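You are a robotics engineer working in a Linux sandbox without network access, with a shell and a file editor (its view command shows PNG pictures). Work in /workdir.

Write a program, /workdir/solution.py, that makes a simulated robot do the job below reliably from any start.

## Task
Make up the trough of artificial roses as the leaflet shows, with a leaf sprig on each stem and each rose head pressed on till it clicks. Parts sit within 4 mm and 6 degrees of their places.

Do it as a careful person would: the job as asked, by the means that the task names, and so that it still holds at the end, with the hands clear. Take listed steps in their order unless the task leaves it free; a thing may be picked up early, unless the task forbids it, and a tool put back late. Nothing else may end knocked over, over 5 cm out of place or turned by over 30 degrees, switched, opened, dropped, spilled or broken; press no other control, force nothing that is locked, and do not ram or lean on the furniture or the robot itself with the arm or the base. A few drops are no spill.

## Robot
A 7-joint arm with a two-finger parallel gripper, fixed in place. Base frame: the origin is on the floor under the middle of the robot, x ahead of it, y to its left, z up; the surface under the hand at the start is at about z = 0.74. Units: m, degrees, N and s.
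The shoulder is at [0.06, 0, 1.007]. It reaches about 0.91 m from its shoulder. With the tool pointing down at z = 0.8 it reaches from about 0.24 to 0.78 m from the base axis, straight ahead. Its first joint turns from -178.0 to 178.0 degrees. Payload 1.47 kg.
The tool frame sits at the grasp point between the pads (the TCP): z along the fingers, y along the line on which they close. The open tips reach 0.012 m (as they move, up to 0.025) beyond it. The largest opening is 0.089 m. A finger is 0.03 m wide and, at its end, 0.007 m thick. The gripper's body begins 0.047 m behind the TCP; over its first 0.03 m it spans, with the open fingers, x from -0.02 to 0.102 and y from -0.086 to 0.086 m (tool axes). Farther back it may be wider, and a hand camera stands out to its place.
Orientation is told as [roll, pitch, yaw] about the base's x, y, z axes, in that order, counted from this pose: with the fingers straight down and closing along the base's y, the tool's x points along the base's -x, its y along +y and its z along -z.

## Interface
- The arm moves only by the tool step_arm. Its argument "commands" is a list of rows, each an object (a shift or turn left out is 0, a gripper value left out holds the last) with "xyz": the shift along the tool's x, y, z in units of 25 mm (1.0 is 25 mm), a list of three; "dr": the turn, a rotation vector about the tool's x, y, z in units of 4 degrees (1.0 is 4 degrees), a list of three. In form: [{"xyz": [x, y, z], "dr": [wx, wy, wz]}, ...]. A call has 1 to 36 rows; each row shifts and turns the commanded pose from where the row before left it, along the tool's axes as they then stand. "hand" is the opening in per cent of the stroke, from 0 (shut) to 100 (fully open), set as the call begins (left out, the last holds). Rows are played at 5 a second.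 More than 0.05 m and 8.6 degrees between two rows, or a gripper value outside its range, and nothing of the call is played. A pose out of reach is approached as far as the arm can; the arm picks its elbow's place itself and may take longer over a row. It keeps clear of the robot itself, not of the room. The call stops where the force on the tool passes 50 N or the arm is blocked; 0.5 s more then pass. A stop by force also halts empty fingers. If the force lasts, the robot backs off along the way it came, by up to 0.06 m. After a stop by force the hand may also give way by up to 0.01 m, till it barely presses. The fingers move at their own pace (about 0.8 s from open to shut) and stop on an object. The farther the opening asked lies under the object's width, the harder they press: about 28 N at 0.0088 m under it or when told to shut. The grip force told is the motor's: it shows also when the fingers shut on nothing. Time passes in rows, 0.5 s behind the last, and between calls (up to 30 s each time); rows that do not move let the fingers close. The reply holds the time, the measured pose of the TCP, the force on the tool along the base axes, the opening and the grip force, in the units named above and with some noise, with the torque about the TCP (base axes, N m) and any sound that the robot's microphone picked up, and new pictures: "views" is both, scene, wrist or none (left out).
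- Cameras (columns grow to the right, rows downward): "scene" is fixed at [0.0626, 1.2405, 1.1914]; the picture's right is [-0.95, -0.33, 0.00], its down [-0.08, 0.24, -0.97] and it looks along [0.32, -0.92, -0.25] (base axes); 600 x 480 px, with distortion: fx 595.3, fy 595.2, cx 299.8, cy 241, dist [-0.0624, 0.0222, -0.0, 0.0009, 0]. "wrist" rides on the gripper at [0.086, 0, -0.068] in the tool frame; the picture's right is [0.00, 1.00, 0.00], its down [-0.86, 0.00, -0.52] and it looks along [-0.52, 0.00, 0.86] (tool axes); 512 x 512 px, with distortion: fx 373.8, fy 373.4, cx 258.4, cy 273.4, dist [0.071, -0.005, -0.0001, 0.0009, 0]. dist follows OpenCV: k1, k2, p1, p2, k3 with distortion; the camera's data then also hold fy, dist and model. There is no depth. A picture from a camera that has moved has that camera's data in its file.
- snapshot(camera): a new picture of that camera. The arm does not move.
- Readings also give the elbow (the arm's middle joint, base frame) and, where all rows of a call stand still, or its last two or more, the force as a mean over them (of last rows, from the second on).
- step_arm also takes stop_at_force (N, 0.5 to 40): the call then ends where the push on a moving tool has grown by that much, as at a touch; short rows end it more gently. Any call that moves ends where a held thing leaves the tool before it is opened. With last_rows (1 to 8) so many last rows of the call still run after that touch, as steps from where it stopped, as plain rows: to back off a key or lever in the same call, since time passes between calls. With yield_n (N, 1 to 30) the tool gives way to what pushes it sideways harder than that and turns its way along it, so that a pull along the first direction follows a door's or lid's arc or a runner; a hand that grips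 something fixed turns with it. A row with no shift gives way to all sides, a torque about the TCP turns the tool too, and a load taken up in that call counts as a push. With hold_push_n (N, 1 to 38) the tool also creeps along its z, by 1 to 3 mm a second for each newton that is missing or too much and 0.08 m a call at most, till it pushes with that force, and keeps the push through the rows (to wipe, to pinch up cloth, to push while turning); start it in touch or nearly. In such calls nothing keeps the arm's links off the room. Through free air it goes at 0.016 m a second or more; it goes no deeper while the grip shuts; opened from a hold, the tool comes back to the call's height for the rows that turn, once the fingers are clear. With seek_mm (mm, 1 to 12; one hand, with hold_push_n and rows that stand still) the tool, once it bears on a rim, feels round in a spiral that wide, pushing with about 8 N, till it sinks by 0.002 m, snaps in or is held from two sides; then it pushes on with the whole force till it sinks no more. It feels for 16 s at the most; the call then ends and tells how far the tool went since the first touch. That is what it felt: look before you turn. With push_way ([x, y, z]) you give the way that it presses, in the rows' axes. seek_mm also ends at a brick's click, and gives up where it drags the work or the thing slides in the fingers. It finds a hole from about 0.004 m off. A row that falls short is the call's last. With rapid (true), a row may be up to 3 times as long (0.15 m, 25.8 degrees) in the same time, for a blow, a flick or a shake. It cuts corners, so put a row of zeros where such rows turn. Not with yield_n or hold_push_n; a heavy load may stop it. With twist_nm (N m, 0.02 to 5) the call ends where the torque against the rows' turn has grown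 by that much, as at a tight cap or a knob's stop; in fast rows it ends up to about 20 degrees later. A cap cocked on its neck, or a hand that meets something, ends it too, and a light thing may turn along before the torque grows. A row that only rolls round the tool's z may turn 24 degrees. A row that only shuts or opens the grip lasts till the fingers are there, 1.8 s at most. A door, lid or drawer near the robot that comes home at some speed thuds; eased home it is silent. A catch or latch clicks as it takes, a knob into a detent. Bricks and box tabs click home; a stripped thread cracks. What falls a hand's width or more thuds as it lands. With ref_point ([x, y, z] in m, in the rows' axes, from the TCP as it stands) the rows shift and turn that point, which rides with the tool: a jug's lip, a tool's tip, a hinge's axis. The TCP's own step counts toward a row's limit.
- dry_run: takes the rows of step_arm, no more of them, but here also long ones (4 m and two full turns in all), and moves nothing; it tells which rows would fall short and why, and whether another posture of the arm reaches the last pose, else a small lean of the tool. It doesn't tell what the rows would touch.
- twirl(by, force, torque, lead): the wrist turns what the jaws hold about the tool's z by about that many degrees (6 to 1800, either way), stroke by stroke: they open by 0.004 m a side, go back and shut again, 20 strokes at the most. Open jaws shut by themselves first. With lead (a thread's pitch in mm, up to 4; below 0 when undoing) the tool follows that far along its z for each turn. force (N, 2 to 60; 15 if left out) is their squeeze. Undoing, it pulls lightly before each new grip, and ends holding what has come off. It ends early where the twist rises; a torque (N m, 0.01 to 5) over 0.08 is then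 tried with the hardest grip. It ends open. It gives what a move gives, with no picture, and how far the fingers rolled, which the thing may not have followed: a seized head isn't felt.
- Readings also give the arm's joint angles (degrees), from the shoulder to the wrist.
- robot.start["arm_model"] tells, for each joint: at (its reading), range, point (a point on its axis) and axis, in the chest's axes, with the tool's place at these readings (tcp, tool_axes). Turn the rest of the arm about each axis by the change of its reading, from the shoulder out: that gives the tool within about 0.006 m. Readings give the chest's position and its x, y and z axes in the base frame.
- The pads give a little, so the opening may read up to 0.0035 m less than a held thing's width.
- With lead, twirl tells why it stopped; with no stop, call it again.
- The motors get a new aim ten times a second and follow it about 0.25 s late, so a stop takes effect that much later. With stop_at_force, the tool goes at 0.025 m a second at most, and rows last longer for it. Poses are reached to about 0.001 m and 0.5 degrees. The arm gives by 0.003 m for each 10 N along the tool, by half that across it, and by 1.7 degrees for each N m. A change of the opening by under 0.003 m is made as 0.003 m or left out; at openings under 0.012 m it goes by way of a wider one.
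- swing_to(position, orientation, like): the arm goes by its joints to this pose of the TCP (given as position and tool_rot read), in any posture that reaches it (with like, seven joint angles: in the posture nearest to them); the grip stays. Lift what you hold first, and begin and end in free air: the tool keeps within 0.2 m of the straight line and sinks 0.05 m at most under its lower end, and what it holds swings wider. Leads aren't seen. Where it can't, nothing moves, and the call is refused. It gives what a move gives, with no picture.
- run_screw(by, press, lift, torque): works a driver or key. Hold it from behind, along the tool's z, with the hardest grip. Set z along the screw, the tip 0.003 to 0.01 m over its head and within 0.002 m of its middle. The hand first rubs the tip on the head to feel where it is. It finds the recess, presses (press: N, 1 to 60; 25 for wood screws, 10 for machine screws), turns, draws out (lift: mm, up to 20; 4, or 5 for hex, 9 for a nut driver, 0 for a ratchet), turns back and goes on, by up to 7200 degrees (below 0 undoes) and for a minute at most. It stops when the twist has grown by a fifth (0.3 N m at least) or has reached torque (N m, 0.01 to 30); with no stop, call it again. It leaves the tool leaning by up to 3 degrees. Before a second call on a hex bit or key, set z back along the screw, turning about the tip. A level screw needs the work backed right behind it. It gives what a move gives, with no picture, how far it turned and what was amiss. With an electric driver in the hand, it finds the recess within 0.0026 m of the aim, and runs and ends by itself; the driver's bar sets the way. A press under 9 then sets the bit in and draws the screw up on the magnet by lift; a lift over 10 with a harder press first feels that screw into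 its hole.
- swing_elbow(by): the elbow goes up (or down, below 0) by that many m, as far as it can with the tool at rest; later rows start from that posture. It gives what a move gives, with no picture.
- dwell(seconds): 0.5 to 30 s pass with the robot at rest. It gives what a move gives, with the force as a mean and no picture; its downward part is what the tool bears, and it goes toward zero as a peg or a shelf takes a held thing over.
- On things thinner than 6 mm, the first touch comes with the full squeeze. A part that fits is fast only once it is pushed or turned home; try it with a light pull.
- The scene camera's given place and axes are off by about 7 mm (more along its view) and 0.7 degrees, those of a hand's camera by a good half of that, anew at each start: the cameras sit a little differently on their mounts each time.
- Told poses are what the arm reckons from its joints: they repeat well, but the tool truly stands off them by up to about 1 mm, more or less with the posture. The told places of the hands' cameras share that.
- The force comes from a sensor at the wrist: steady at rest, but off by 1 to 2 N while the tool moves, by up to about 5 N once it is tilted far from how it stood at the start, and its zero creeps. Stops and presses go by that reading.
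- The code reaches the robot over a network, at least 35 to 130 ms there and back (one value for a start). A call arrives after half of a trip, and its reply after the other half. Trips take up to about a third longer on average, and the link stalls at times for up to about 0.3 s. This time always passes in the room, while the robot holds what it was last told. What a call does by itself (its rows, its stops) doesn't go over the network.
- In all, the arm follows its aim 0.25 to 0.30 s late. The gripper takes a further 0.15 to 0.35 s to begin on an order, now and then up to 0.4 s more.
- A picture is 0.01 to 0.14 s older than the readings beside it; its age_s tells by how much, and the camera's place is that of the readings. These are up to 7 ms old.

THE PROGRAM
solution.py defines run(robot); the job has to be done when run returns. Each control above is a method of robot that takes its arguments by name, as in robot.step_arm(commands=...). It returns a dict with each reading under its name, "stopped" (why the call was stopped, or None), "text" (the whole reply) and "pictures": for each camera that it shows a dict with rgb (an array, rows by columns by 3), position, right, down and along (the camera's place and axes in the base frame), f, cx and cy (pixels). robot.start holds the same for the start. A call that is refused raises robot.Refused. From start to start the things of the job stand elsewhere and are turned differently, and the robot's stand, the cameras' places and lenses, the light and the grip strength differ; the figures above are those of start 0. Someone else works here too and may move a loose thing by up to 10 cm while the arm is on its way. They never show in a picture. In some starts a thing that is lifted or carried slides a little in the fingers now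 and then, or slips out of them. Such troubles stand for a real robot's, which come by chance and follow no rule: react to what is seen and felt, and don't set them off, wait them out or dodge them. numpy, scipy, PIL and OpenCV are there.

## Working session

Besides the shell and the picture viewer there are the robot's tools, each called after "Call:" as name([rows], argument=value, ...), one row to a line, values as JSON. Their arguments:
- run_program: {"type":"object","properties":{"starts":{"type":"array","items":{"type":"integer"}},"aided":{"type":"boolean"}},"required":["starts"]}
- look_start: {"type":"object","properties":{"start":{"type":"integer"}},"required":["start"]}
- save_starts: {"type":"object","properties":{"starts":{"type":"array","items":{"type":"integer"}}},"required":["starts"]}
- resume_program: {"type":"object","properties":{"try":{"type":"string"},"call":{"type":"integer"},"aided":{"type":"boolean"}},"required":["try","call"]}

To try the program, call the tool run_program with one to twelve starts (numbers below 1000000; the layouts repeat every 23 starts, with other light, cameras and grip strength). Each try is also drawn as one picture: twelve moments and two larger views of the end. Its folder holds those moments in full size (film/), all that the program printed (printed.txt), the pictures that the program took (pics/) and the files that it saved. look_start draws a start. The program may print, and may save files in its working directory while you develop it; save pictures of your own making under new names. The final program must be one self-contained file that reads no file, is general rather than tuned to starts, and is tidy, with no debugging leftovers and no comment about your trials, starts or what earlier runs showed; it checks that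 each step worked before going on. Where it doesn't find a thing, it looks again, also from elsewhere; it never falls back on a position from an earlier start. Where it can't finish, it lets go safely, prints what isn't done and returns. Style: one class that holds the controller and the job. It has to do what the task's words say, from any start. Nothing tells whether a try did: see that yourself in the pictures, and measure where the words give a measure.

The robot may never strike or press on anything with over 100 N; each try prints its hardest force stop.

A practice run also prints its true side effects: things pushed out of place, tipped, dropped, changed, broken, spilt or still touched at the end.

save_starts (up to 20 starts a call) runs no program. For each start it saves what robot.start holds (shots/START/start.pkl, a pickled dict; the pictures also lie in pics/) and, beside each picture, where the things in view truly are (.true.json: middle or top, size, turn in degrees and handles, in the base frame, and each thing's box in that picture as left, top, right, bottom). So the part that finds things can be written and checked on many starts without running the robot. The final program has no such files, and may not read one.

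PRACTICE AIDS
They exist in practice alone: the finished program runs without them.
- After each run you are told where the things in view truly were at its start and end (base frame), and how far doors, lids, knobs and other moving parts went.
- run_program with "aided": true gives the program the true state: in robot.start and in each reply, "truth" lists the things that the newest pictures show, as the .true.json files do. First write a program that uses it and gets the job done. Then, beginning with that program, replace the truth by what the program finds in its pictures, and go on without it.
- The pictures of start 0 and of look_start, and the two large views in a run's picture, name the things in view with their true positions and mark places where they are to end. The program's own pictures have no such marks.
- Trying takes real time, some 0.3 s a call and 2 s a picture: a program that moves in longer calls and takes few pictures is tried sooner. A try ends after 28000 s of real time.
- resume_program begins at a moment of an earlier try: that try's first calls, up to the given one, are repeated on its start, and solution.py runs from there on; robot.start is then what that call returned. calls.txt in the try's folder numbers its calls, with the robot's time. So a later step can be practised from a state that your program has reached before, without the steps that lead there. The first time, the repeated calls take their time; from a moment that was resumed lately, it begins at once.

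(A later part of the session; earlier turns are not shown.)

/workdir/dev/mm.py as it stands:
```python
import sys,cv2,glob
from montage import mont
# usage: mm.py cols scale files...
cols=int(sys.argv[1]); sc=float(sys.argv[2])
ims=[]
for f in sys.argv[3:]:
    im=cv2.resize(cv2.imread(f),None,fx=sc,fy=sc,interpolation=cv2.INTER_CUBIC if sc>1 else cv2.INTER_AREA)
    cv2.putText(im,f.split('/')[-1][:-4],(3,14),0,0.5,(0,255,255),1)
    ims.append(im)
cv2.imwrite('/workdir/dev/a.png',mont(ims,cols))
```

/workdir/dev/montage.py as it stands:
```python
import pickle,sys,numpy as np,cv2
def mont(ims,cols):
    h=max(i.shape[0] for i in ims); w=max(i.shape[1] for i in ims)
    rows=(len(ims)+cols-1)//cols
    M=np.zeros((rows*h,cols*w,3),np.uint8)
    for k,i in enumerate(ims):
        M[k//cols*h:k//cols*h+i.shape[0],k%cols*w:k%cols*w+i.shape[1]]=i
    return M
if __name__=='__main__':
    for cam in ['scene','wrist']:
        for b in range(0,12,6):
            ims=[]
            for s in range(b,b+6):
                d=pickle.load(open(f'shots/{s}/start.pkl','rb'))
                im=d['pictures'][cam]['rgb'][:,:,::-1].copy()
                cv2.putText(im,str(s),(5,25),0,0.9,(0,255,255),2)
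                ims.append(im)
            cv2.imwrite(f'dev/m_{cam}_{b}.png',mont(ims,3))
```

```bash
cd /workdir/dev/src && cat 65_find.py 68_map.py 70_plan.py
```

```text
    # ---------------------------------------------------------------- finding the loose parts

    def bars(self, views, points, lengths, inside, outside):
        """Frames, best first and with x along them, between pairs of the points where this green pattern shows."""
        if not len(points):
            return []
        apart = np.triu(spatial.distance.cdist(points, points))
        starts, ends = points[self.random.permutation(np.argwhere((apart > lengths[0]) & (apart < lengths[1])))[:12000].T]
        x = unit(ends - starts)
        y = unit(np.cross(UP + [1e-3, 0, 0], x))
        centres = (starts + ends) / 2
        pattern = np.vstack([inside, outside])
        spots = centres[:, None] + pattern[:, :1] * x[:, None] + pattern[:, 1:] * y[:, None]
        green = self.share(views, "plant", spots.reshape(-1, 3)).reshape(spots.shape[:2])
        score = green[:, :len(inside)].mean(1) - green[:, len(inside):].mean(1)
        return [pose(np.column_stack([x[k], y[k], np.cross(x[k], y[k])]), centres[k]) for k in np.argsort(-score) if score[k] > 0.45]

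    def best_of(self, guesses, views, favour=0.2):
        """The guess that the views bear out best once it is fitted to them, with some favour for the first."""
        for guess in guesses:
            spread = (0.01, 0.01, 0.01, 0.2, 0.2, 0.2)
            if guess.floor > TABLE:
                spread = (0.01, 0.01, 0.0003, 0.05, 0.05, 0.01)
            elif guess.kind == "head" and abs(guess.frame[2, 2]) > 0.9:
                spread = (0.01, 0.01, 0.01, 0.02, 0.02, 0.01)
            guess.borne = self.fit(guess, views, spread)
        guesses[0].evidence += favour * abs(guesses[0].evidence)
        return max(guesses, key=lambda guess: guess.evidence)

    def stem_along(self, views, bar):
        way, guesses = bar[:3, 0] * np.sign(bar[2, 0] + 1e-9), []
        if way[2] > 0.95:
            foot, floor = (SOCKET_FLOOR, FOAM) if self.over_trough(bar[:3, 3]) else (STAND_FLOOR, STAND_TOP)
            for variant in STEM_LENGTHS:
                guesses.append(new_part("stem", variant, pose(axes(way), bar[:3, 3] + way * (foot - bar[2, 3]) / way[2]), floor))
        else:
            line = bar[:3, 3] + np.arange(-100, 101)[:, None] * 0.002 * way
            labels = ndimage.label(ndimage.uniform_filter1d(self.share(views, "plant", line), 7) > 0.3)[0]
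            centre = line[labels == labels[100]].mean(0)
            guesses = [new_part("stem", variant, pose(axes(z), centre - z * length / 2))
                       for variant, length in STEM_LENGTHS.items() for z in (way, -way)]
        return self.best_of(guesses, views, 0)

    def sprig_along(self, views, bar):
        guesses = [new_part("sprig", "leaf", bar @ pose(turn([1, 0, 0], roll)) @ pose(at=-0.009 * UP)) for roll in (0, 180, 70, -70)]
        return self.best_of(guesses, views)

    def head_about(self, views, centre):
        coloured = self.share(views, "petal", centre + lathe((0.012, 0))).mean() > 0.35
        at = lambda z, by=0.0: new_part("head", "pink" if coloured else "white", pose(axes(z), centre + by - 0.031 * z))
        if not self.colour_of(at(UP), views):
            return None
        ways = np.array([-UP] + [turn(level(a), LYING) @ UP for a in range(0, 360, 15)])
        calyx = sum(self.share(views, "plant", centre - depth * ways) for depth in (0.018, 0.024)) / 2
        ways = [UP] + [ways[k] for k in {0, calyx.argmax()} if calyx[k] > 0.25]
        shifts = [np.zeros(3)] + [0.008 * level(a) for a in range(0, 360, 60) if not coloured]
        head = self.best_of([self.best_of([at(z, by) for by in shifts], views, 0) for z in ways], views)
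        colour = self.colour_of(head, views)
        return new_part("head", colour, head.frame, borne=head.borne) if colour else None

    def colour_of(self, head, views):
        """White, pink or purple by the petals' mean colour; None if it is no rose's colour."""
        spots = apply(head.frame, lathe((0.005, 0.036), (0.01, 0.034), (0.013, 0.03), (0.017, 0.036)))
        total = np.full(3, 1e-3)
        for view in views:
            colour, seen = self.sample(view, view.colour, spots)
            total += (seen * self.sample(view, getattr(view, head.pieces[-1][0]), spots)[0]) @ colour
        red, green, blue = np.log(total)
        if head.variant != "white":
            return "purple" if blue - green > 0.62 else "pink"
        return "white" if -0.03 < red - green < 0.09 and -0.18 < blue - green < 0.01 else None

    def bumps(self, cloud, cell=0.004):
        """The middles of the round humps that are about as big as a head."""
        index = np.round((cloud[:, :2] - cloud[:, :2].min(0)) / cell).astype(int)
        heights = np.full(index.max(0) + 1, TABLE)
        np.maximum.at(heights, tuple(index.T), cloud[:, 2])
        r = np.hypot(*np.mgrid[-9:10, -9:10]) * cell
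        top = ndimage.percentile_filter(heights, 40, footprint=r < 0.017)
        rise = top - ndimage.percentile_filter(heights, 75, footprint=(r > 0.029) & (r < 0.037))
        rise = cv2.GaussianBlur(np.clip(rise, 0, 0.03), (0, 0), 2)
        peaks = np.argwhere((rise > 0.005) & (rise == ndimage.maximum_filter(rise, 9)))
        return np.c_[cloud[:, :2].min(0) + peaks * cell, top[tuple(peaks.T)] - 0.009]

    @staticmethod
    def lumps(points):
        """The middles of the places where these points crowd."""
        found = []
        while len(points) > 60:
            crowd = spatial.cKDTree(points).query_ball_point(points, 0.022, return_length=True)
            apart = np.linalg.norm((points - points[crowd.argmax()]) * [1, 1, 0.6], axis=1)
            if crowd.max() < 60:
                break
            found.append(points[apart < 0.022].mean(0))
            points = points[apart > 0.03]
        return found

    def find_parts(self, views, cloud):
        """All loose parts that show in these views."""
        parts = []

        def taken(point, others):
            """Whether one of the others lies there, or right above or below."""
            balls = np.vstack([apply(other.frame, other.balls[:, :3]) for other in others] + [-9 * UP])
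            return np.linalg.norm((balls - point) * [1, 1, 0.3], axis=1).min() < 0.011

        def gather(kind, seeds, examine, least):
            tried = []
            for seed in seeds:
                at = seed if kind == "head" else seed[:3, 3]
                others = self.placed + [part for part in parts if part.kind == kind]
                if not taken(at, others) and all(np.linalg.norm(at - before) > 0.015 for before in tried):
                    tried.append(at)
                    part = examine([view for view in views if self.sample(view, view.grey, at)[1]], seed)
                    if part and part.borne > least and not taken(middle(part), others):
                        parts.append(part)

        green, shares = self.carve(views, "plant")
        green = green[np.argsort(-shares)[:np.sum(shares > 0.6)]]
        green = green[np.unique(np.round(green / [0.006, 0.006, 0.012]), axis=0, return_index=True)[1]]
        rod = np.c_[np.linspace(-0.036, 0.036, 9), np.zeros(9)]
        rails = np.vstack([rod[::2] + [0, 0.008], rod[::2] - [0, 0.008]])
        gather("stem", self.bars(views, green, (0.06, 0.09), rod, rails), self.stem_along, 0.5)
        mirrored = lambda *spots: np.vstack([np.array(spots) * sides for sides in ([1, 1], [1, -1], [-1, 1], [-1, -1])])
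        leaves = mirrored((0.003, 0.003), (0.016, 0.006), (0.026, 0.006), (0.035, 0.001))
        around = mirrored((0.004, 0.014), (0.022, 0.018), (0.045, 0.008))
        gather("sprig", self.bars(views, green, (0.045, 0.075), leaves, around), self.sprig_along, 0.6)
        petals, shares = self.carve(views, "petal", 0.004)
        humps = self.bumps(cloud[~self.over_trough(cloud, 0.006) | (cloud[:, 2] > RIM + 0.01)])
        gather("head", [*humps, *self.lumps(petals[shares > 0.7])], self.head_about, 0.72)
        return parts

    def map_out(self, views):
        """Finds the table's edge, the loose parts and all else that stands in the way."""
        cloud = self.surfaces(views)
        flat = np.unique(np.round(cloud[np.abs(cloud[:, 2] - TABLE) < 0.005, :2] / 0.004), axis=0) * 0.004
        crowd = spatial.cKDTree(flat).query_ball_point(flat, 0.02, return_length=True)
        self.table = spatial.ConvexHull(flat[crowd > 30]).equations
        cards, cloud = self.leaflets(cloud)
        self.loose = self.find_parts(views, cloud)
        cloud = cloud[(cloud[:, 2] > TABLE + 0.006) & ~self.over_trough(cloud, 0.008)]
        balls = np.vstack([self.balls_of(part) for part in self.loose + self.placed] + [[0, 0, -9, 0]])
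        distance, nearest = spatial.cKDTree(balls[:, :3]).query(cloud)
        apart = (distance - balls[nearest, 3] > 0.014) | (self.share(views, "wood", cloud) > 0.6)
        cloud = cloud[apart]
        crowd = spatial.cKDTree(cloud).query_ball_point(cloud, 0.009, return_length=True)
        self.scenery, self.ground = np.vstack([cards, cloud[crowd > 4]]), TABLE
        self.watch()

    # ---------------------------------------------------------------- keeping clear

    def hand_balls(self, width):
        """Balls (x, y, z, radius) that take up the hand's room at this opening."""
        y, z = self.knuckle(width)
        pad, tip = width / 2, z + 0.061
        corner = 0.035 - 0.091j + (y - 0.035 + (z + 0.091) * 1j) * (0.0435 + 0.018j) / (0.0355 + 0.042j)
        finger = [(x, pad + 0.0035, tip - back, 0.004) for x in (-0.011, -0.004, 0.004, 0.011) for back in (0.004, 0.012)]
        finger += [(x, pad + out, tip, 0.0) for x in (-0.015, 0.015) for out in (0.0, 0.007)]
        finger += [(x, pad + 0.007, tip - back, 0.009) for x in (-0.008, 0.008) for back in (0.024, 0.038)]
        finger += [(0, pad + 0.014, tip - 0.052, 0.016), (0, y, z, 0.015), (0, corner.real, corner.imag, 0.014),
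                   (0, corner.real / 2 + 0.0175, corner.imag / 2 - 0.0455, 0.018), (0, 0.028, -0.068, 0.026),
                   (0, 0.016, -0.105, 0.042), (0, 0.01, -0.14, 0.044)]
        body = [(0, 0, -0.068, 0.026), (0.089, 0, -0.074, 0.028), (0.062, 0, -0.098, 0.018), (-0.052, 0, -0.105, 0.03),
                (0, 0, -0.18, 0.054), (0, 0, -0.22, 0.054), (0, 0, -0.26, 0.056)]
        return np.vstack([finger, np.array(finger) * [1, -1, 1, 1], body])

    @staticmethod
    def balls_of(part):
        return np.c_[apply(part.frame, part.balls[:, :3]), part.balls[:, 3]]

    def watch(self, *apart):
        """Gathers what the arm has to keep clear of: everything known but these parts."""
        points = [self.scenery]
        if self.trough is not None:
            x, y = (np.linspace(-half, half, int(half / 0.0025)) for half in TROUGH_HALF)
            top = np.array([(a, b, RIM - FOAM) for a in x for b in y])
            rim = top[np.any(np.abs(top[:, :2]) == TROUGH_HALF, 1)]
            points += [apply(self.trough, top)] + [apply(self.trough, rim - UP * down) for down in np.arange(0.005, 0.074, 0.005)]
        globe = unit(np.random.default_rng(0).normal(size=(80, 3)))
        for part in self.loose + self.placed:
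            if not any(part is other for other in apart):
                points += [ball[:3] + ball[3] * globe[:int(ball[3] * 4500)] for ball in self.balls_of(part)]
        self.obstacles = spatial.cKDTree(np.vstack(points))

    def clearance(self, q, width, held=None):
        """For each row of joint angles, the least gap between the arm, with what it holds, and all else."""
        joints, directions, tools = self.chain(q)
        balls = self.hand_balls(width) if held is None else np.vstack([self.hand_balls(width), self.balls_of(held)])
        forearm = joints[:, None, 4] - directions[:, None, 4] * np.arange(5)[:, None] * 0.06
        centres = np.hstack([np.swapaxes(tools[:, :3, :3] @ balls[:, :3].T + tools[:, :3, 3:], 1, 2), forearm])
        radii = np.r_[balls[:, 3], np.full(5, 0.075)]
        gaps = centres[..., 2] - self.ground
        for group, reach in ((radii < 0.02, 0.04), (radii >= 0.02, 0.1)):
            gaps[:, group] = np.minimum(gaps[:, group], self.obstacles.query(centres[:, group], distance_upper_bound=reach)[0])
        from_column = np.linalg.norm((centres - self.shoulder)[:, :-3, :2], axis=2) - 0.085
        return np.minimum(np.min(gaps - radii, 1), np.min(from_column - radii[:-3], 1)).clip(max=0.02)

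    def inland(self, points):
        """How far inside the table's edge these points lie."""
        return -np.max(points[..., :2] @ self.table[:, :2].T + self.table[:, 2], -1)

    def route(self, goal):
        """Joint angles that lead clear of everything to the goal; a held part stays low and over the table."""
        start, levers = self.q, np.array([0.7, 0.7, 0.3, 0.6, 0.3, 0.35, 0.12])
        count = 260
        share = np.clip(self.random.uniform(-0.4, 1.4, (count, 1)) + self.random.normal(0, 0.25, (count, 1)) * (np.arange(7) > 3), 0, 1)
        seeds = start + share * (goal - start)
        tools = self.chain(seeds)[2]
        tools[:, :2, 3] += self.random.normal(0, 1, (count, 2)) * self.random.choice([0.005, 0.04, 0.1], (count, 1))
        tools[:, 2, 3] += self.random.uniform(0, 1, count) ** 1.5 * np.maximum(1.16 - tools[:, 2, 3], 0.06)
        vias, reached = self.solve(tools, seeds)
        nodes = np.vstack([start, goal, vias[reached]])
        room = self.clearance(nodes, self.width, self.held)
        useful = (room > 0.014) | (np.arange(len(nodes)) < 2)
        nodes, room = nodes[useful], room[useful]
        burden = np.ones(len(nodes))
        if self.held:
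            centres = apply_all(self.chain(nodes)[2], middle(self.held))
            burden += 8 * (centres[:, 2] - TABLE) + 60 * np.maximum(0, 0.08 - self.inland(centres))
        lengths = np.linalg.norm(np.radians(nodes[:, None] - nodes) * levers, axis=2)
        costs = lengths * (burden[:, None] + burden) / 2 + 0.06
        clear = set()
        for _ in range(600):
            total, before = csgraph.dijkstra(costs, indices=0, return_predecessors=True)
            if not np.isfinite(total[1]):
                break
            way = [1]
            while way[0]:
                way.insert(0, before[way[0]])
            for a, b in zip(way, way[1:]):
                if (a, b) not in clear:
                    run = np.linspace(0, lengths[a, b], int(lengths[a, b] / 0.01) + 3)
                    needed = np.minimum(np.minimum(room[a] + 0.1 * run, room[b] + 0.1 * run[::-1]) - 0.002, 0.012)
                    if np.any(self.clearance(np.linspace(nodes[a], nodes[b], len(run)), self.width, self.held) < needed):
                        costs[a, b] = costs[b, a] = 0
                        break
                    clear.add((a, b))
            else:
                return nodes[way]
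        return None

    def travel(self, target, like=None):
        """Brings the tool to the target by a clear way."""
        goal, reached = self.solve(target, like)
        way = next((way for way in (self.route(goal[0]) for _ in range(3)) if way is not None), None) if reached[0] else None
        if way is None:
            raise RuntimeError("there is no clear way")
        for a, b in zip(way, way[1:]):
            tools = self.chain(np.linspace(a, b, 30))[2]
            length, degrees = np.sum([gap(*pair) for pair in zip(tools, tools[1:])], 0)
            if self.held:
                count = int(max(length / 0.025, degrees / 7)) + 2
                self.go(list(self.chain(np.linspace(a, b, count)[1:])[2]))
            else:
                for q in np.linspace(a, b, int(max(length / 0.3, np.abs(b - a).max() / 100)) + 2)[1:]:
                    self.swing(q)

    def nearby(self, target, margin=0.006):
        """Whether the tool can go straight to the target."""
        q, reached = self.solve(between(self.aim, target, int(gap(self.aim, target)[0] / 0.012) + 1), self.q)
        margin = min(margin, self.clearance(self.q, self.width, self.held)[0] - 0.002)
        return reached.all() and self.clearance(q, self.width, self.held).min() > margin

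    # ---------------------------------------------------------------- choosing grips

    def grips(self, part):
        """Ways to hold the part, best first: a cost and the tool's frame in the part's, to be turned about the part's axis."""
        tip = self.knuckle(WIDTHS[part.kind])[1] + 0.061
        heights = {"stem": [part.length - 0.018, part.length - 0.04], "sprig": [0.016, 0.0035], "head": [0.036]}[part.kind]
        spots = ((0, 0.016, 0.0), (0, 0.009, 0.5), (0.008, 0.007, 1.0), (0, 0.0045, 2.0), (0.011, 0.004, 3.0), (0, 0.003, 4.0))
        found = []
        for rank, height in enumerate(heights):
            for tilt in (0, 10, 20, 30, 40, 50, 60, 75, 90, 105, 120, 130, 140, 150):
                for side in {1, -1 if tilt else 1}:
                    rot = turn([0, 1, 0], side * tilt) @ np.diag([1.0, -1, -1])
                    for across, back, cost in spots:
                        for x in {across, -across}:
                            frame = pose(rot, UP * height - rot @ [x, 0, tip - back])
                            corners = apply(frame, [(-0.015, 0, tip), (0.015, 0, tip)])[:, 2]
                            if part.kind == "stem":
                                fits = tilt <= 90 and (rank == 0 or tilt >= 50)
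                            elif part.kind == "sprig":
                                fits = corners.min() > 0.0098 if rank == 0 else corners.max() < 0.009
                            else:
                                fits = back > 0.005
                            if fits:
                                found.append((tilt / 15 + cost + rank + 0.3 * (side < 0), frame))
        return sorted(found, key=lambda entry: entry[0])

    def judge(self, tools, shifts, width):
        """The cost (inf where it can't be done) and joint angles of each tool frame, passed through with these shifts."""
        q, reached = self.solve(tools)
        cost, room = np.full(len(tools), np.inf), np.full(len(tools), 0.02)
        alive = np.flatnonzero(reached & (np.abs(q[:, 6]) < 163) & (q[:, 5] > -75) & (q[:, 3] < 162))
        for shift in [np.zeros(3), *shifts]:
            moved = tools.copy()
            moved[:, :3, 3] += shift
            if len(alive):
                there, reached = self.solve(moved[alive], q[alive])
                room[alive] = np.minimum(room[alive], self.clearance(there, width))
                alive = alive[reached & (room[alive] > 0.0004) & (np.abs(there - q[alive]).max(1) < 60)]
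        strain = np.maximum(0, 42 - q[:, 3]) / 8 + np.maximum(0, 20 - np.abs(q[:, 5])) / 15 + np.abs(q[:, 6] / 150) ** 3
        cost[alive] = (strain + 6 * np.maximum(0, 1 - room / 0.008) ** 2)[alive]
        return cost, q

    @staticmethod
    def lift_of(part):
        """The shift that takes a loose part off what it rests on."""
        return 0.04 * (part.frame[:3, 2] if part.frame[2, 2] > 0.8 else UP)

    def pick_costs(self, part, grips):
        tools = part.frame @ grips
        back, lift = -STANDOFF * tools[:, :3, 2], self.lift_of(part)
        return self.judge(tools, [back / 3, back * 2 / 3, back, lift / 2, lift], OPENINGS[part.kind])

    def place_costs(self, part, grip, goal):
        tools = goal.frames @ grip
        back, rise = -STANDOFF * tools[:, :3, 2], UP * (goal.depth + 0.025)
        cost, q = self.judge(tools, [rise / 2, rise, back / 2, back], OPENINGS[part.kind])
        return cost + goal.costs, q

    def plan(self, part, goal):
        """The best grip for taking the part from where it lies to the goal, or None."""
        spins = np.array([pose(turn(UP, a)) for a in range(0, 360, 15)])
        best = Bag(cost=np.inf)
        for cost, grip in self.grips(part):
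            if cost >= best.cost:
                break
            self.watch(part)
            picks, q = self.pick_costs(part, spins @ grip)
            if part.kind == "sprig":
                picks += 1.5 * np.abs(spins[:, 1, 0])
            self.watch(part, goal.stem)
            for k in np.argsort(picks)[:None if part.kind == "sprig" else 1]:
                if cost + picks[k] < best.cost:
                    turned = spins[k] @ grip if part.kind == "sprig" else grip
                    total = cost + picks[k] + self.place_costs(part, turned, goal)[0].min()
                    if total < best.cost:
                        best = Bag(cost=total, part=part, goal=goal, grip=spins[k] @ grip, q=q[k])
        return best if np.isfinite(best.cost) else None
```

```bash
cd /workdir/dev/src && cat 75_look.py 80_job.py; cat ../harness.py
```

```text
    # ---------------------------------------------------------------- looking about

    def look_from(self, targets):
        """Views from those of these tool frames that can be reached."""
        views = []
        for target in targets:
            if self.nearby(target) and gap(self.aim, target)[1] < 40:
                self.line(target, 0.025 if self.held else 0.04)
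            else:
                q, reached = self.solve(target)
                if not reached[0] or self.clearance(q, self.width, self.held)[0] < 0.012:
                    continue
                self.travel(target)
            views.append(self.look())
        return views

    def overhead(self, azimuth, radius):
        """The tool's frame that has the camera look straight down from there."""
        eye = (self.shoulder + radius * level(azimuth)) * [1, 1, 0] + UP * 1.2
        return self.eye_pose(eye, eye - UP, level(azimuth))

    def seek_trough(self):
        """Looks for the trough, beginning where the room's camera shows green and pink things."""
        room = self.view_of(self.robot.snapshot(camera="scene")["pictures"]["scene"])
        spots = self.on_level(room, np.vstack([np.argwhere(room.plant + room.petal > 0.5)[:, ::-1], [0, 0]]), TABLE + 0.03) - self.shoulder
        spots = spots[np.linalg.norm(spots[:, :2], axis=1) < 0.9]
        first = bearing(np.median(spots, 0) if len(spots) else self.tool[:3, 3] - self.shoulder)
        views = []
        for aside in (0, 20, -20, -45, 45, 70, -70):
            views += self.look_from([self.overhead(first + aside, radius) for radius in (0.52, 0.62)])
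            self.set_balance(views)
            self.trough = self.find_trough(views)
            if self.trough is not None:
                return views
        raise RuntimeError("the trough is nowhere to be seen")

    def survey(self):
        """Looks the whole work place over from above, from other places each time."""
        self.watch()
        if not self.held:
            self.grip(0.07)
        first = self.table is None
        extra = self.seek_trough() if first else []
        centre = bearing(self.trough[:3, 3] - self.shoulder)
        columns, radii = ((np.arange(-45, 46, 15), (0.48, 0.58, 0.68)), (np.arange(-52, 53, 13), (0.42, 0.53, 0.64, 0.74)))[self.surveys % 2]
        self.surveys += 1
        views = self.look_from([self.overhead(centre + aside, radius) for k, aside in enumerate(columns) for radius in radii[::(-1) ** k]])
        if first:
            above = (self.shoulder + 0.52 * level(centre)) * [1, 1, 0] + UP * 1.08
            extra += self.look_from([pose(axes(-UP, level(centre + yaw)), above) for yaw in (-150, -90, -30, 30, 90, 150)])
            self.set_balance(views + extra)
        if not self.placed or not self.fit_trough(views):
            found = self.find_trough(views)
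            if found is None:
                raise RuntimeError("the trough is out of sight")
            self.trough = found @ pose(turn(UP, 180 * (found[:3, 0] @ self.trough[:3, 0] < 0)))
            self.fit_trough(views + extra, calibrate=first)
        self.map_out(views)
        self.stale = False

    def look_around(self, point):
        """Views of the point from here and from three places close by, with the tool turned as it is."""
        home, views = self.aim, [self.look()]
        eye = views[0].frame
        distance = max(0.165, apply(inverse(eye), point)[2] + 0.015)
        for across, down in ((-0.045, -0.015), (0, -0.06), (0.045, -0.015)):
            for back, up in ((0, 0), (0, 0.03), (0.04, 0), (0.04, 0.05)):
                target = shifted(home, point - apply(eye, [across, down, distance + back]) + UP * up)
                if self.nearby(target):
                    self.line(target)
                    views.append(self.look())
                    break
        return views

    def return_to(self, target):
        if self.nearby(target):
            self.line(target)
        else:
            self.travel(target, self.q)

    # ---------------------------------------------------------------- the job

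    def part_at(self, kind, socket):
        return next((part for part in self.placed if (part.kind, part.socket) == (kind, socket)), None)

    def goal_for(self, kind, socket):
        """Where a part of this kind is to end at that socket: its frames, one for each turn that looks the same."""
        stem = self.part_at("stem", socket) if kind != "stem" else None
        if stem:
            seat = pose(axes(stem.frame[:3, 2], self.trough[:3, 1]), apply(stem.frame, UP * (stem.length - DEPTHS[kind])))
        else:
            seat = pose(self.trough[:3, :3], self.sockets_of(self.trough)[socket] - UP * DEPTHS[kind])
        frames = np.array([seat @ pose(turn(UP, a)) for a in range(0, 360, 180 if kind == "sprig" else 15)])
        return Bag(frames=frames, costs=0.0, depth=DEPTHS[kind], stem=stem, socket=socket)

    def resting_places(self, part):
        """A goal on free table where the part can be set down, to be taken up again by another grip."""
        self.watch(part)
        centre = bearing(self.trough[:3, 3] - self.shoulder)
        radii, asides = np.meshgrid(np.arange(0.36, 0.63, 0.02), np.arange(-46, 47, 2))
        spots = np.array([(self.shoulder + r * level(centre + a)) * [1, 1, 0] for r, a in zip(radii.flat, asides.flat)])
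        room = np.minimum(spatial.cKDTree(self.obstacles.data[:, :2]).query(spots[:, :2])[0], self.inland(spots) - 0.015)
        room -= {"stem": part.length / 2, "sprig": 0.043, "head": 0.03}[part.kind]
        worth = 60 * np.minimum(room, 0.05) - 5 * np.abs(radii.ravel() - 0.48)
        tilts = {"stem": (90,), "sprig": (0, 30, 50), "head": (0, LYING)}[part.kind]
        points = np.vstack([points for _, points in part.pieces]) - UP * part.length / 2
        frames, costs = [], []
        for _ in range(4):
            k = np.argmax(np.where(room > 0.005, worth, -np.inf))
            for tilt in {side * tilt for tilt in tilts for side in (1, -1)} if room[k] > 0.005 else ():
                for yaw in range(0, 360, 30):
                    rot = turn(UP, yaw) @ turn([0, 1, 0], tilt)
                    frames.append(pose(rot, spots[k] + UP * (TABLE + 0.001 - np.min(points @ rot[2]))) @ pose(at=-UP * part.length / 2))
                    costs.append(6 + abs(tilt) / 20 - worth[k])
            room[np.linalg.norm(spots - spots[k], axis=1) < 0.07] = 0
        if not frames:
            raise RuntimeError("there is no free place on the table")
        return Bag(frames=np.array(frames), costs=np.array(costs), depth=0.0, stem=None, socket=None)

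    def choose(self, kind, socket):
        """The plan for the loose part that is easiest to bring to that socket, if need be by way of the table."""
        parts = [part for part in self.loose if (part.kind, part.variant) == (kind, LEAFLET[kind][socket])]
        parts = sorted(parts, key=lambda part: -part.borne)[:sum(
            variant == LEAFLET[kind][socket] and not self.part_at(kind, k) for k, variant in enumerate(LEAFLET[kind]))]
        if not parts:
            raise RuntimeError(f"no {LEAFLET[kind][socket]} {kind} is in sight")
        plans = [plan for plan in (self.plan(part, self.goal_for(kind, socket)) for part in parts) if plan]
        if min([plan.cost for plan in plans] + [np.inf]) > 10:
            plans += [plan for plan in (self.plan(part, self.resting_places(part)) for part in parts) if plan]
        if not plans:
            raise RuntimeError(f"the {parts[0].name} can't be gripped where it lies")
        return min(plans, key=lambda plan: plan.cost)

    def examine(self, part, views):
        """Sets the part's pose from close views. Returns False if it proves to be another part or to lie otherwise."""
        flip = pose(at=UP * part.length) @ pose(turn([1, 0, 0], 180))
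        guesses = [moved(part, part.frame)]
        if part.kind == "stem":
            guesses += [new_part("stem", variant, part.frame, part.floor) for variant in STEM_LENGTHS if variant != part.variant]
        if part.kind != "head" and part.floor == TABLE:
            guesses += [moved(guess, guess.frame @ flip) for guess in guesses]
        best = self.best_of(guesses, views, 0.03)
        if best.borne < 0.6:
            raise RuntimeError(f"the {part.name} is no longer where it was")
        if part.kind == "head":
            best = new_part("head", self.colour_of(best, views) or part.variant, best.frame, borne=best.borne)
        same = best.name == part.name and gap(best.frame, part.frame)[1] < 15
        vars(part).update(vars(best))
        return same

    def pick(self, plan):
        """Takes up the plan's part, unless a close look calls for a new plan."""
        part, back = plan.part, pose(at=-STANDOFF * UP)
        self.watch()
        self.grip(OPENINGS[part.kind])
        self.travel(part.frame @ plan.grip @ back, plan.q)
        same = self.examine(part, self.look_around(apply(part.frame @ plan.grip, 0.02 * UP)))
        self.watch(part)
        if not same or np.isinf(self.pick_costs(part, plan.grip[None])[0][0]):
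            return
        target = part.frame @ plan.grip
        self.watch()
        self.return_to(target @ back)
        self.way_out = target @ back
        self.line(target @ pose(at=-0.012 * UP), 0.005, stop_at_force=6)
        self.line(target, 0.002, stop_at_force=5)
        seen = moved(part, part.frame)
        borne = self.fit(seen, [self.look()], (0.002, 0.002, 0.001, 0.01, 0.01, 0.05))
        if borne < 0.4 or np.linalg.norm(middle(seen) - middle(part)) > 0.003:
            raise RuntimeError(f"the {part.name} has moved away from the fingers")
        self.grip(0)
        if abs(self.width - WIDTHS[part.kind]) > 0.002 + 0.06 * WIDTHS[part.kind]:
            self.grip(max(self.width + 0.008, OPENINGS[part.kind]))
            raise RuntimeError(f"the fingers did not close on the {part.name}")
        own = inverse(self.tool) @ part.frame
        across = own[:3, 0] if part.kind == "sprig" else np.cross([0, 1, 0], own[:3, 2]) * -1
        centre = apply(own, inverse(own)[2, 3] * UP) * [1, 0, 1]
        squared = axes(own[:3, 2] * [1, 0, 1], across)
        self.held = moved(part, pose(squared, centre - squared[:, 2] * inverse(own)[2, 3]), floor=-1.0)
        self.loose = [other for other in self.loose if other is not part]
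        self.line(shifted(self.aim, self.lift_of(part)), 0.006)
        self.way_out = None
        self.watch()
        self.feel_held([self.look()])

    def feel_held(self, views):
        """Sets where the held part sits between the fingers, from the pictures."""
        held = self.held
        pivot = pose(axes(held.frame[:3, 2], np.cross([0, 1, 0], held.frame[:3, 2])),
                     apply(held.frame, UP * apply(inverse(held.frame), 0.012 * UP)[2]))
        spread = (0.0012, 0.0003, 0.003, 0.003, 0.03, 0.1 if held.kind == "sprig" else 0.001)
        guesses = [moved(held, pivot @ pose(at=UP * by) @ inverse(pivot) @ held.frame) for by in (0, -0.006, 0.006)]
        for guess in guesses:
            guess.borne = self.fit(guess, [view.in_hand for view in views], spread, pivot, (0.004, 0.003, 0.002, 0.0012, 0.0012))
        guesses[0].evidence += 3
        best = max(guesses, key=lambda guess: guess.evidence)
        if best.borne > 0.35:
            self.held = best

    def carry_to(self, goal):
        """Brings the held part over the goal. Returns the number of the goal's frame that suits the grip best."""
        self.watch(goal.stem)
        costs, q = self.place_costs(self.held, inverse(self.held.frame), goal)
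        k = np.argmin(costs + np.abs(q[:, 6] - self.q[6]) / 200)
        if np.isinf(costs[k]):
            return None
        self.watch()
        self.travel(shifted(goal.frames[k], UP * (goal.depth + 0.022)) @ inverse(self.held.frame), q[k])
        return k

    def let_go(self):
        """Opens the fingers and draws them back. Returns the part as it was left."""
        part, self.held = moved(self.held, self.tool @ self.held.frame, floor=TABLE), None
        self.way_out = self.aim @ pose(at=-STANDOFF * UP)
        self.grip(OPENINGS[part.kind])
        self.line(self.way_out, 0.01)
        self.way_out = None
        return part

    def set_down(self):
        """Puts the held part on a free place of the table and finds it again."""
        goal = self.resting_places(self.held)
        k = self.carry_to(goal)
        if k is None:
            raise RuntimeError(f"the {self.held.name} can't be set down")
        self.feel_held([self.look()])
        self.play(between(self.aim, goal.frames[k] @ inverse(self.held.frame), 14), stop_at_force=3)
        part = self.let_go()
        self.loose.append(part)
        self.watch()
        views = self.look_around(middle(part))
        found = self.head_about(views, middle(part)) if part.kind == "head" else self.best_of([part], views)
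        if not found or found.borne < 0.7:
            raise RuntimeError(f"the {part.name} did not stay as it was set down")
        self.loose[-1] = found

    def refit_stem(self, stem, views):
        """Sets how the stem leans in its socket."""
        socket = self.sockets_of(self.trough)[stem.socket]
        way = stem.frame[:3, 2]
        stem.frame = pose(stem.frame[:3, :3], socket - way * DEPTHS["stem"])
        return self.fit(stem, views, (0.0005, 0.0005, 0.0003, 0.015, 0.015, 0.001), pose(at=socket), (0.005, 0.003, 0.002, 0.0012, 0.0012))

    def slide_home(self, seat, depth):
        """Lowers the held part along the seat's axis till it bears. Returns how far above the seat it is then."""
        heights = np.r_[np.arange(depth + 0.003, depth - 0.0055, -0.001), np.arange(depth - 0.008, 0.004, -0.004), np.arange(0.004, -0.0045, -0.001)]
        start = self.aim
        self.play([shifted(start, seat[:3, 2] * (height - depth - 0.004)) for height in heights], stop_at_force=3)
        return apply(inverse(seat), apply(self.tool, self.held.frame[:3, 3]))[2]

    def press(self, seat):
        """Pushes the held head on till it clicks, keeping it over the stem as the arm gives."""
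        for _ in range(14):
            off = apply(inverse(seat), apply(self.tool, self.held.frame[:3, 3]))
            if self.clicked or self.force @ seat[:3, 2] - self.resting > 27 or off[2] < -0.008:
                break
            self.play([shifted(self.aim, seat[:3, :3] @ [-0.6 * off[0], -0.6 * off[1], -0.0013])])

    def place(self, socket):
        """Fits the held part at that socket."""
        kind = self.held.kind
        goal = self.goal_for(kind, socket)
        k = self.carry_to(goal)
        if k is None:
            return self.set_down()
        views = self.look_around(apply(goal.frames[k], UP * goal.depth))
        if not self.fit_trough(views) and not goal.stem:
            raise RuntimeError("the trough is no longer where it was")
        if goal.stem and self.refit_stem(goal.stem, views) < 0.35:
            raise RuntimeError("the stem is no longer where it was")
        self.feel_held(views[-2:])
        self.watch()
        seat = self.goal_for(kind, socket).frames[k]
        over = lambda height, aside=np.zeros(3): shifted(seat, aside + seat[:3, 2] * (goal.depth + height)) @ inverse(self.held.frame)
        self.return_to(over(0.02))
        self.way_out = self.aim
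        self.clicked = False
        for aside in [np.zeros(3)] + [size * level(a) for size in (0.002, 0.004) for a in range(0, 360, int(0.12 / size))]:
            self.feel_held([self.look()])
            self.settle(over(0.004, seat[:3, :3] @ aside))
            self.resting = self.force @ seat[:3, 2]
            short = self.slide_home(seat, goal.depth)
            if short < 0.005:
                break
            self.line(shifted(self.aim, seat[:3, 2] * (goal.depth + 0.01 - short)), 0.006)
        else:
            raise RuntimeError(f"the {self.held.name} does not go on")
        if kind == "head":
            self.press(seat)
        upright = pose(axes(UP, seat[:3, 0]), [*self.sockets_of(self.trough)[socket, :2], apply(self.tool, self.held.frame[:3, 3])[2]])
        self.aim, stays = self.aim, upright @ inverse(self.held.frame)
        self.settle(shifted(self.tool, 0.0003 * UP) if kind != "head" else stays)
        part = self.let_go()
        part.socket, part.floor = socket, FOAM
        self.placed.append(part)
        self.watch()
        self.check(part)

    def check(self, part):
        """Makes sure that the part sits as the leaflet shows; if not, it counts as loose again."""
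        views = self.look_around(middle(part) if part.kind != "stem" else apply(part.frame, UP * (part.length - 0.03)))
        seat = self.goal_for(part.kind, part.socket).frames[0]
        part.borne = self.fit(part, views, (0.003, 0.003, 0.005, 0.03, 0.03, 0.1))
        off = apply(inverse(seat), part.frame[:3, 3])
        askew = abs(wrap(bearing(part.frame[:3, 0]) - bearing(seat[:3, 0]), 180)) if part.kind == "sprig" else 0
        if part.borne < 0.4 or abs(off[2]) > 0.003 or np.hypot(*off[:2]) > 0.006 or askew > 4 or (part.kind == "head" and not self.clicked):
            print(f"the {part.name} does not sit right", part.borne, off, askew, self.clicked)

    def back_off(self):
        """After a setback: takes the hand out of whatever it was in."""
        way_out, self.way_out = self.way_out, None
        if way_out is not None:
            if not self.held:
                self.grip(max(self.width, 0.02))
            self.play(between(self.aim, way_out, int(gap(self.aim, way_out)[0] / 0.008) + 2))

    def fill(self, kind, socket):
        """Gets a part of this kind onto that socket, with a new survey after each setback."""
        for _ in range(14):
            try:
                if self.stale:
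                    self.back_off()
                    self.survey()
                if not self.held:
                    plan = self.choose(kind, socket)
                    self.pick(plan)
                    if self.held and plan.goal.socket is None:
                        self.set_down()
                if self.held:
                    self.place(socket)
                if self.part_at(kind, socket):
                    return True
            except (RuntimeError, self.robot.Refused) as setback:
                print(f"setback: {setback}")
                self.aim, self.stale = self.tool if isinstance(setback, self.robot.Refused) else self.aim, True
        return False

    def run(self):
        self.line(shifted(self.aim, UP * max(0, 1.12 - self.aim[2, 3])))
        for kind in LEAFLET:
            for socket in (0, 4, 1, 3, 2):
                if not self.fill(kind, socket):
                    print(f"not done: {LEAFLET[kind][socket]} {kind} at socket {socket + 1}")
                    return
        self.look_from([self.overhead(bearing(self.trough[:3, 3] - self.shoulder), 0.45)])


def run(robot):
    RoseTrough(robot).run()
"""dev only: logs what the job does against the truth (if aided) to log.txt"""
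import time,pickle,traceback,numpy as np,cv2,rose
from rose import *
class Spy:
    def __init__(s,r): s._r=r; s.start=r.start; s.Refused=r.Refused; s.truth=[]; s.clock=0; s.n=0; s.last=None
    def __getattr__(s,k):
        f=getattr(s._r,k)
        def g(**kw):
            rep=f(**kw); s.n+=1; s.clock=rep.get('clock',s.clock)
            if rep.get('truth'): s.truth=rep['truth']
            if k!='snapshot': s.last=rep
            heard=[l for l in rep['text'].split('\n') if l.startswith('heard')]
            if rep.get('stopped') or heard: s.job.log('   ',k,(rep.get('stopped') or '')[:70],*heard,rep.get('wrist_force'))
            return rep
        return g
def mm(x): return '['+' '.join('%.1f'%(1000*v) for v in x)+']'
class Job(RoseTrough):
    def __init__(s,r):
        s.f=open('log.txt','w'); spy=Spy(r); spy.job=s; s.nshot=0; super().__init__(spy)
    def log(s,*a): print(s.robot.n,'%.0fs'%s.robot.clock,*a,file=s.f,flush=True)
    def err(s,p,frame=None,rot=None):
        F=p.frame if frame is None else frame; c=apply(F,UP*p.length/2); C=[t for t in s.robot.truth if p.kind in t['name']]
        if not C: return ''
        t=min(C,key=lambda t:np.linalg.norm(c-t['centre'])); e=c-t['centre']; e=e if rot is None else e@rot
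        return 'err%s tilt%.1f/%s'%(mm(e),angle(F[:3,2],UP),t['tilt'])+(' yaw%.1f'%wrap(bearing(F[:3,0])-t['yaw'],180) if p.kind=='sprig' else '')
    def shot(s,tag,part,views):
        from data import overlay
        ims=[overlay(s,v,part,size=256) for v in views]; cv2.imwrite('o%04d_%s_%s.jpg'%(s.robot.n,tag,part.kind),np.hstack(ims)[:,:,::-1])
    def map_out(s,views):
        super().map_out(views); s.log('MAP',len(views),'loose',len(s.loose),[ (p.name,middle(p).round(2).tolist(),round(p.borne,2),round(angle(p.frame[:3,2],UP))) for p in s.loose if p.borne<.75 or p.frame[2,2]<.8],'cam',mm(s.camera_error[:3,3]),'trough',mm(s.trough[:3,3]))
    def choose(s,kind,socket):
        t=time.time(); p=super().choose(kind,socket); s.log('PLAN',p.part.name,'socket',p.goal.socket,middle(p.part).round(3),'cost %.1f theta %.0f'%(p.cost,angle(p.grip[:3,2],-UP)),'%.0fs'%(time.time()-t)); return p
    def examine(s,part,views):
        try: return super().examine(part,views)
        finally: s.log(' examine',len(views),part.name,'b%.2f'%part.borne,s.err(part)); s.shot('exam',part,views)
    def fit(s,part,views,spread,*a):
        f=part.frame; b=super().fit(part,views,spread,*a)
        if tuple(spread)[:3]==(.002,.002,.001): s.log(' atgrasp b%.2f'%b,mm(part.frame[:3,3]-f[:3,3]),s.err(part)); s.shot('grasp',part,views)
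        return b
    def feel_held(s,views):
        f=s.held.frame; super().feel_held(views); h=s.held
        s.log(' held b%.2f w%.1f'%(h.borne,s.width*1000),'shift',mm(h.frame[:3,3]-f[:3,3]),'%.1fdeg'%gap(f,h.frame)[1],s.err(h,s.tool@h.frame,s.tool[:3,:3])); s.shot('held',h,[v.in_hand for v in views])
    def refit_stem(s,stem,views):
        b=super().refit_stem(stem,views); s.log(' stem',len(views),'b%.2f'%b,s.err(stem)); s.shot('stem',stem,views); return b
    def slide_home(s,seat,depth):
        r=super().slide_home(seat,depth); s.log(' slide short %.1f'%(r*1000),'F',s.force); return r
    def press(s,seat):
        super().press(seat); s.log(' press',s.clicked,mm(apply(inverse(seat),apply(s.tool,s.held.frame[:3,3]))),'F',s.force)
    def check(s,part):
        try: return super().check(part)
        finally: s.log('CHECK',part.name,'b%.2f'%part.borne,'off',mm(apply(inverse(s.goal_for(part.kind,part.socket).frames[0]),part.frame[:3,3])),s.err(part),'yawoff %.1f'%wrap(bearing(part.frame[:3,0])-bearing(s.trough[:3,1]),180) if part.kind=='sprig' else '')
    def back_off(s):
        s.log('BACKOFF',s.robot.last and s.robot.last['joint angles']); super().back_off()
def run(robot):
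    j=Job(robot); rose.print=lambda *a:(j.log('PRINT',*a),print(*a))
    try: j.run()
    except Exception: j.log(traceback.format_exc()); print('CRASH')
    j.log('END')
```

```bash
cd /workdir/runs/013_start9 && ls | head -20 && cut -c1-170 log.txt | awk 'NR<=25 || /CHECK|PLAN|press|PRINT/' | head -80
```

```text
calls.txt
film
film.png
log.txt
o0073_exam_stem.jpg
o0077_grasp_stem.jpg
o0080_held_stem.jpg
o0085_held_stem.jpg
o0087_held_stem.jpg
o0110_exam_stem.jpg
o0114_grasp_stem.jpg
o0117_held_stem.jpg
o0126_held_stem.jpg
o0128_held_stem.jpg
o0150_exam_stem.jpg
o0154_grasp_stem.jpg
o0157_held_stem.jpg
o0166_held_stem.jpg
o0168_held_stem.jpg
o0190_exam_stem.jpg
1 1s BACKOFF [72.5, -12.1, 1.7, 104.6, 0.4, 87.5, -105.9]
63 65s MAP 21 loose 15 [] cam [4.7 -0.4 1.7] trough [465.9 464.0 809.7]
63 65s PLAN short stem socket 0 [0.191 0.482 0.813] cost 0.0 theta 0 0s
73 94s  examine 4 short stem b0.96 err[0.1 -1.3 0.6] tilt0.5/0
77 100s  atgrasp b0.99 [0.1 -0.4 0.3] err[0.1 -1.7 0.9] tilt0.5/0
80 104s  held b1.00 w6.0 shift [-1.2 -0.1 -0.7] 0.5deg err[-2.5 -0.8 -0.7] tilt0.2/0
85 111s  held b1.00 w6.0 shift [0.3 0.1 -0.2] 0.2deg err[-1.8 -0.8 -0.6] tilt0.3/0
87 113s  held b1.00 w6.0 shift [-0.2 0.0 0.0] 0.1deg err[-1.5 -1.0 -0.7] tilt0.2/0
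90 120s     step_arm stopped in row 23: the force on the tool changed by as much as was ask [-0.1, 0.4, 1.0]
90 120s  slide short 1.4 F [-0.1  0.4  1. ]
100 128s CHECK short stem b1.00 off [0.3 -0.1 1.7] err[-1.0 -0.8 1.6] tilt0.1/0 
100 128s PLAN short stem socket 4 [0.231 0.529 0.813] cost 0.0 theta 0 0s
110 138s  examine 4 short stem b0.94 err[-0.8 -1.3 -0.4] tilt1.5/2
114 144s  atgrasp b0.99 [-0.3 -0.3 0.3] err[-1.1 -1.7 -0.0] tilt1.5/2
117 147s  held b1.00 w6.0 shift [-1.4 -0.1 -1.1] 0.5deg err[-1.9 -0.2 -1.2] tilt1.7/2
126 154s  held b1.00 w6.0 shift [-0.2 0.0 0.2] 0.0deg err[-1.4 -0.6 -1.5] tilt0.2/0
128 156s  held b1.00 w6.0 shift [0.2 0.1 -0.1] 0.1deg err[-2.3 -0.9 -0.8] tilt0.2/0
131 164s     step_arm stopped in row 23: the force on the tool changed by as much as was ask [-0.3, 0.2, 0.3]
131 164s  slide short 1.6 F [-0.3  0.2  0.3]
141 172s CHECK short stem b1.00 off [-0.1 0.3 1.1] err[-0.8 -1.5 1.1] tilt0.2/0 
141 172s PLAN medium stem socket 1 [0.269 0.576 0.826] cost 0.0 theta 0 0s
150 178s  examine 4 medium stem b0.97 err[-0.6 -1.3 0.2] tilt1.6/2
154 185s  atgrasp b0.97 [-0.1 -0.6 0.3] err[-0.6 -2.0 0.5] tilt1.6/2
157 188s  held b0.99 w6.0 shift [-1.4 -0.2 -0.8] 0.5deg err[-2.4 -0.6 -1.0] tilt1.8/2
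166 197s  held b1.00 w6.0 shift [0.3 0.2 -0.3] 0.1deg err[-1.1 -0.9 -2.2] tilt0.4/0
181 214s CHECK medium stem b0.99 off [0.2 -0.0 2.2] err[-1.1 -0.7 1.1] tilt0.1/0 
181 214s PLAN medium stem socket 3 [0.307 0.622 0.826] cost 0.0 theta 0 0s
221 260s CHECK medium stem b0.96 off [-0.3 0.4 1.5] err[-1.0 -0.7 0.8] tilt0.9/1 
221 260s PLAN long stem socket 2 [0.346 0.669 0.838] cost 1.0 theta 10 0s
261 304s CHECK long stem b0.95 off [0.1 0.2 1.8] err[-1.0 -0.5 1.3] tilt0.1/0 
261 304s PLAN leaf sprig socket 0 [0.391 0.301 0.749] cost 2.8 theta 0 3s
302 353s CHECK leaf sprig b0.92 off [-0.3 0.6 1.9] err[-0.7 0.0 0.9] tilt0.2/0 yaw0.3 yawoff 0.1
302 353s PLAN leaf sprig socket 4 [0.405 0.179 0.749] cost 2.8 theta 0 3s
345 405s CHECK leaf sprig b0.94 off [-0.4 0.4 1.0] err[-0.7 -1.0 0.7] tilt0.4/0 yaw-0.4 yawoff -0.6
345 405s PLAN leaf sprig socket 1 [0.297 0.354 0.749] cost 2.8 theta 0 2s
386 454s CHECK leaf sprig b0.93 off [0.8 -0.2 1.6] err[-0.2 0.1 0.5] tilt0.7/1 yaw0.3 yawoff -0.0
386 454s PLAN leaf sprig socket 3 [0.653 0.199 0.75 ] cost 3.6 theta 0 2s
429 506s CHECK leaf sprig b0.89 off [-0.2 0.2 1.1] err[-0.3 0.1 1.2] tilt1.1/0 yaw0.4 yawoff -0.8
429 506s PLAN leaf sprig socket 2 [0.542 0.128 0.749] cost 2.6 theta 0 0s
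471 555s CHECK leaf sprig b0.94 off [-0.6 0.3 1.1] err[-0.3 -0.3 0.7] tilt0.2/0 yaw-0.3 yawoff 0.4
471 555s PLAN white head socket 0 [0.236 0.432 0.771] cost 0.0 theta 0 0s
537 635s  press True [0.5 -0.2 -3.1] F [-0.4  0.2 18.5]
548 644s CHECK white head b0.97 off [-0.9 0.2 1.2] err[-0.2 -0.3 1.2] tilt0.2/0 
548 644s PLAN white head socket 4 [0.115 0.426 0.771] cost 0.0 theta 0 0s
608 709s  press True [0.5 0.3 -2.7] F [ 0.1  0.1 18.5]
619 718s CHECK white head b0.97 off [-0.2 0.7 1.2] err[-0.3 -0.9 1.2] tilt0.7/0 
619 718s PLAN pink head socket 1 [0.042 0.484 0.771] cost 0.1 theta 0 1s
680 789s  press True [-0.1 -0.5 -2.5] F [-0.3 -0.4 16.3]
689 797s CHECK pink head b0.92 off [0.6 3.8 2.0] err[-0.8 -0.8 1.9] tilt0.7/1 
689 797s PLAN pink head socket 3 [0.307 0.784 0.771] cost 2.3 theta 30 1s
734 848s  press True [0.4 -0.2 2.2] F [ 0.1  0.2 17.1]
745 857s PRINT the pink head does not sit right 0.9120194304520516 [-0.00079634  0.00027268  0.00316991] 0 True
745 857s CHECK pink head b0.91 off [-0.8 0.3 3.2] err[-0.5 -0.6 2.2] tilt1.3/0 
745 857s PLAN purple head socket 2 [0.215 0.662 0.785] cost 0.5 theta 0 0s
788 903s  press True [0.3 0.8 -2.1] F [-0.8  0.3 18.3]
799 913s CHECK purple head b0.99 off [-0.6 0.6 1.8] err[-0.2 -0.3 1.3] tilt0.7/0 
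```

```bash
cd /workdir/runs/013_start9 && awk '$1>=471 && $1<=548 || $1>=689 && $1<=745' log.txt | cut -c1-150; cd /workdir/dev; python mm.py 2 0.8 $(ls ../runs/013_start9/o0[67]*_head.jpg | sed -n 10,19p)
```

```text
471 555s CHECK leaf sprig b0.94 off [-0.6 0.3 1.1] err[-0.3 -0.3 0.7] tilt0.2/0 yaw-0.3 yawoff 0.4
471 555s PLAN white head socket 0 [0.236 0.432 0.771] cost 0.0 theta 0 0s
481 564s  examine 4 white head b0.95 err[0.0 -1.1 1.1] tilt0.3/0
485 570s  atgrasp b0.89 [0.1 -0.6 -1.4] err[0.1 -1.7 -0.3] tilt0.3/0
488 574s  held b0.95 w42.3 shift [-2.3 -0.0 2.5] 1.2deg err[-2.8 -0.4 1.4] tilt1.2/0
499 591s  stem 4 b0.57 err[-0.6 -0.8 0.5] tilt0.3/0
499 591s  held b0.96 w41.1 shift [-1.1 -0.1 0.1] 0.4deg err[-2.8 -0.7 3.1] tilt0.1/2
501 593s  held b0.98 w41.1 shift [-0.2 -0.0 0.2] 0.1deg err[-3.3 -1.5 2.9] tilt0.3/2
504 598s     step_arm stopped in row 11: the force on the tool changed by as much as was ask [-0.1, 0.0, 1.1]
504 598s  slide short 9.5 F [-0.1  0.   1.1]
506 599s  held b0.86 w41.1 shift [0.1 -0.0 -0.0] 0.1deg err[-4.1 -0.9 3.0] tilt0.3/2
509 604s     step_arm stopped in row 11: the force on the tool changed by as much as was ask [0.0, 0.4, 1.0]
509 604s  slide short 9.6 F [0.  0.4 1. ]
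511 605s  held b0.82 w41.1 shift [0.3 0.0 -0.1] 0.2deg err[-3.1 -1.1 2.9] tilt0.6/2
513 608s     step_arm stopped in row 10: the force on the tool changed by as much as was ask [-0.1, 0.2, 1.3]
513 608s  slide short 9.5 F [-0.1  0.2  1.3]
515 610s  held b0.88 w41.1 shift [-0.2 -0.0 0.1] 0.1deg err[-3.4 -0.2 2.7] tilt0.2/2
518 616s     step_arm stopped in row 11: the force on the tool changed by as much as was ask [-0.3, 0.4, 1.6]
518 616s  slide short 9.6 F [-0.3  0.4  1.6]
520 617s  held b0.93 w41.1 shift [-0.1 0.0 0.0] 0.1deg err[-2.9 -0.6 2.7] tilt0.3/2
523 623s     step_arm stopped in row 17: the force on the tool changed by as much as was ask [-0.2, 0.4, 1.3]
523 623s  slide short -0.7 F [-0.2  0.4  1.3]
537 635s     step_arm  heard: snap [-0.4, 0.2, 18.5]
537 635s  press True [0.5 -0.2 -3.1] F [-0.4  0.2 18.5]
548 644s CHECK white head b0.97 off [-0.9 0.2 1.2] err[-0.2 -0.3 1.2] tilt0.2/0 
548 644s PLAN white head socket 4 [0.115 0.426 0.771] cost 0.0 theta 0 0s
689 797s CHECK pink head b0.92 off [0.6 3.8 2.0] err[-0.8 -0.8 1.9] tilt0.7/1 
689 797s PLAN pink head socket 3 [0.307 0.784 0.771] cost 2.3 theta 30 1s
699 808s  examine 4 pink head b0.93 err[-0.6 -1.5 1.6] tilt0.6/0
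703 815s  atgrasp b0.94 [0.9 0.9 0.5] err[0.2 -0.6 2.1] tilt0.5/0
706 819s  held b0.97 w41.1 shift [-0.2 0.1 -0.2] 0.2deg err[-0.4 -0.9 -1.6] tilt0.7/1
716 830s  stem 4 b0.60 err[-1.2 -1.4 -1.0] tilt0.3/0
716 830s  held b0.98 w41.1 shift [-0.4 0.1 0.2] 0.1deg err[-0.6 -0.8 -1.5] tilt0.2/0
718 831s  held b0.98 w41.1 shift [0.1 0.1 -0.0] 0.0deg err[-0.4 -0.3 -1.7] tilt0.4/0
721 837s     step_arm stopped in row 14: the force on the tool changed by as much as was ask [0.5, 0.3, 1.0]
721 837s  slide short 3.8 F [0.5 0.3 1. ]
734 848s     step_arm  heard: snap [0.1, 0.2, 17.1]
734 848s  press True [0.4 -0.2 2.2] F [ 0.1  0.2 17.1]
745 857s PRINT the pink head does not sit right 0.9120194304520516 [-0.00079634  0.00027268  0.00316991] 0 True
745 857s CHECK pink head b0.91 off [-0.8 0.3 3.2] err[-0.5 -0.6 2.2] tilt1.3/0 
745 857s PLAN purple head socket 2 [0.215 0.662 0.785] cost 0.5 theta 0 0s
```

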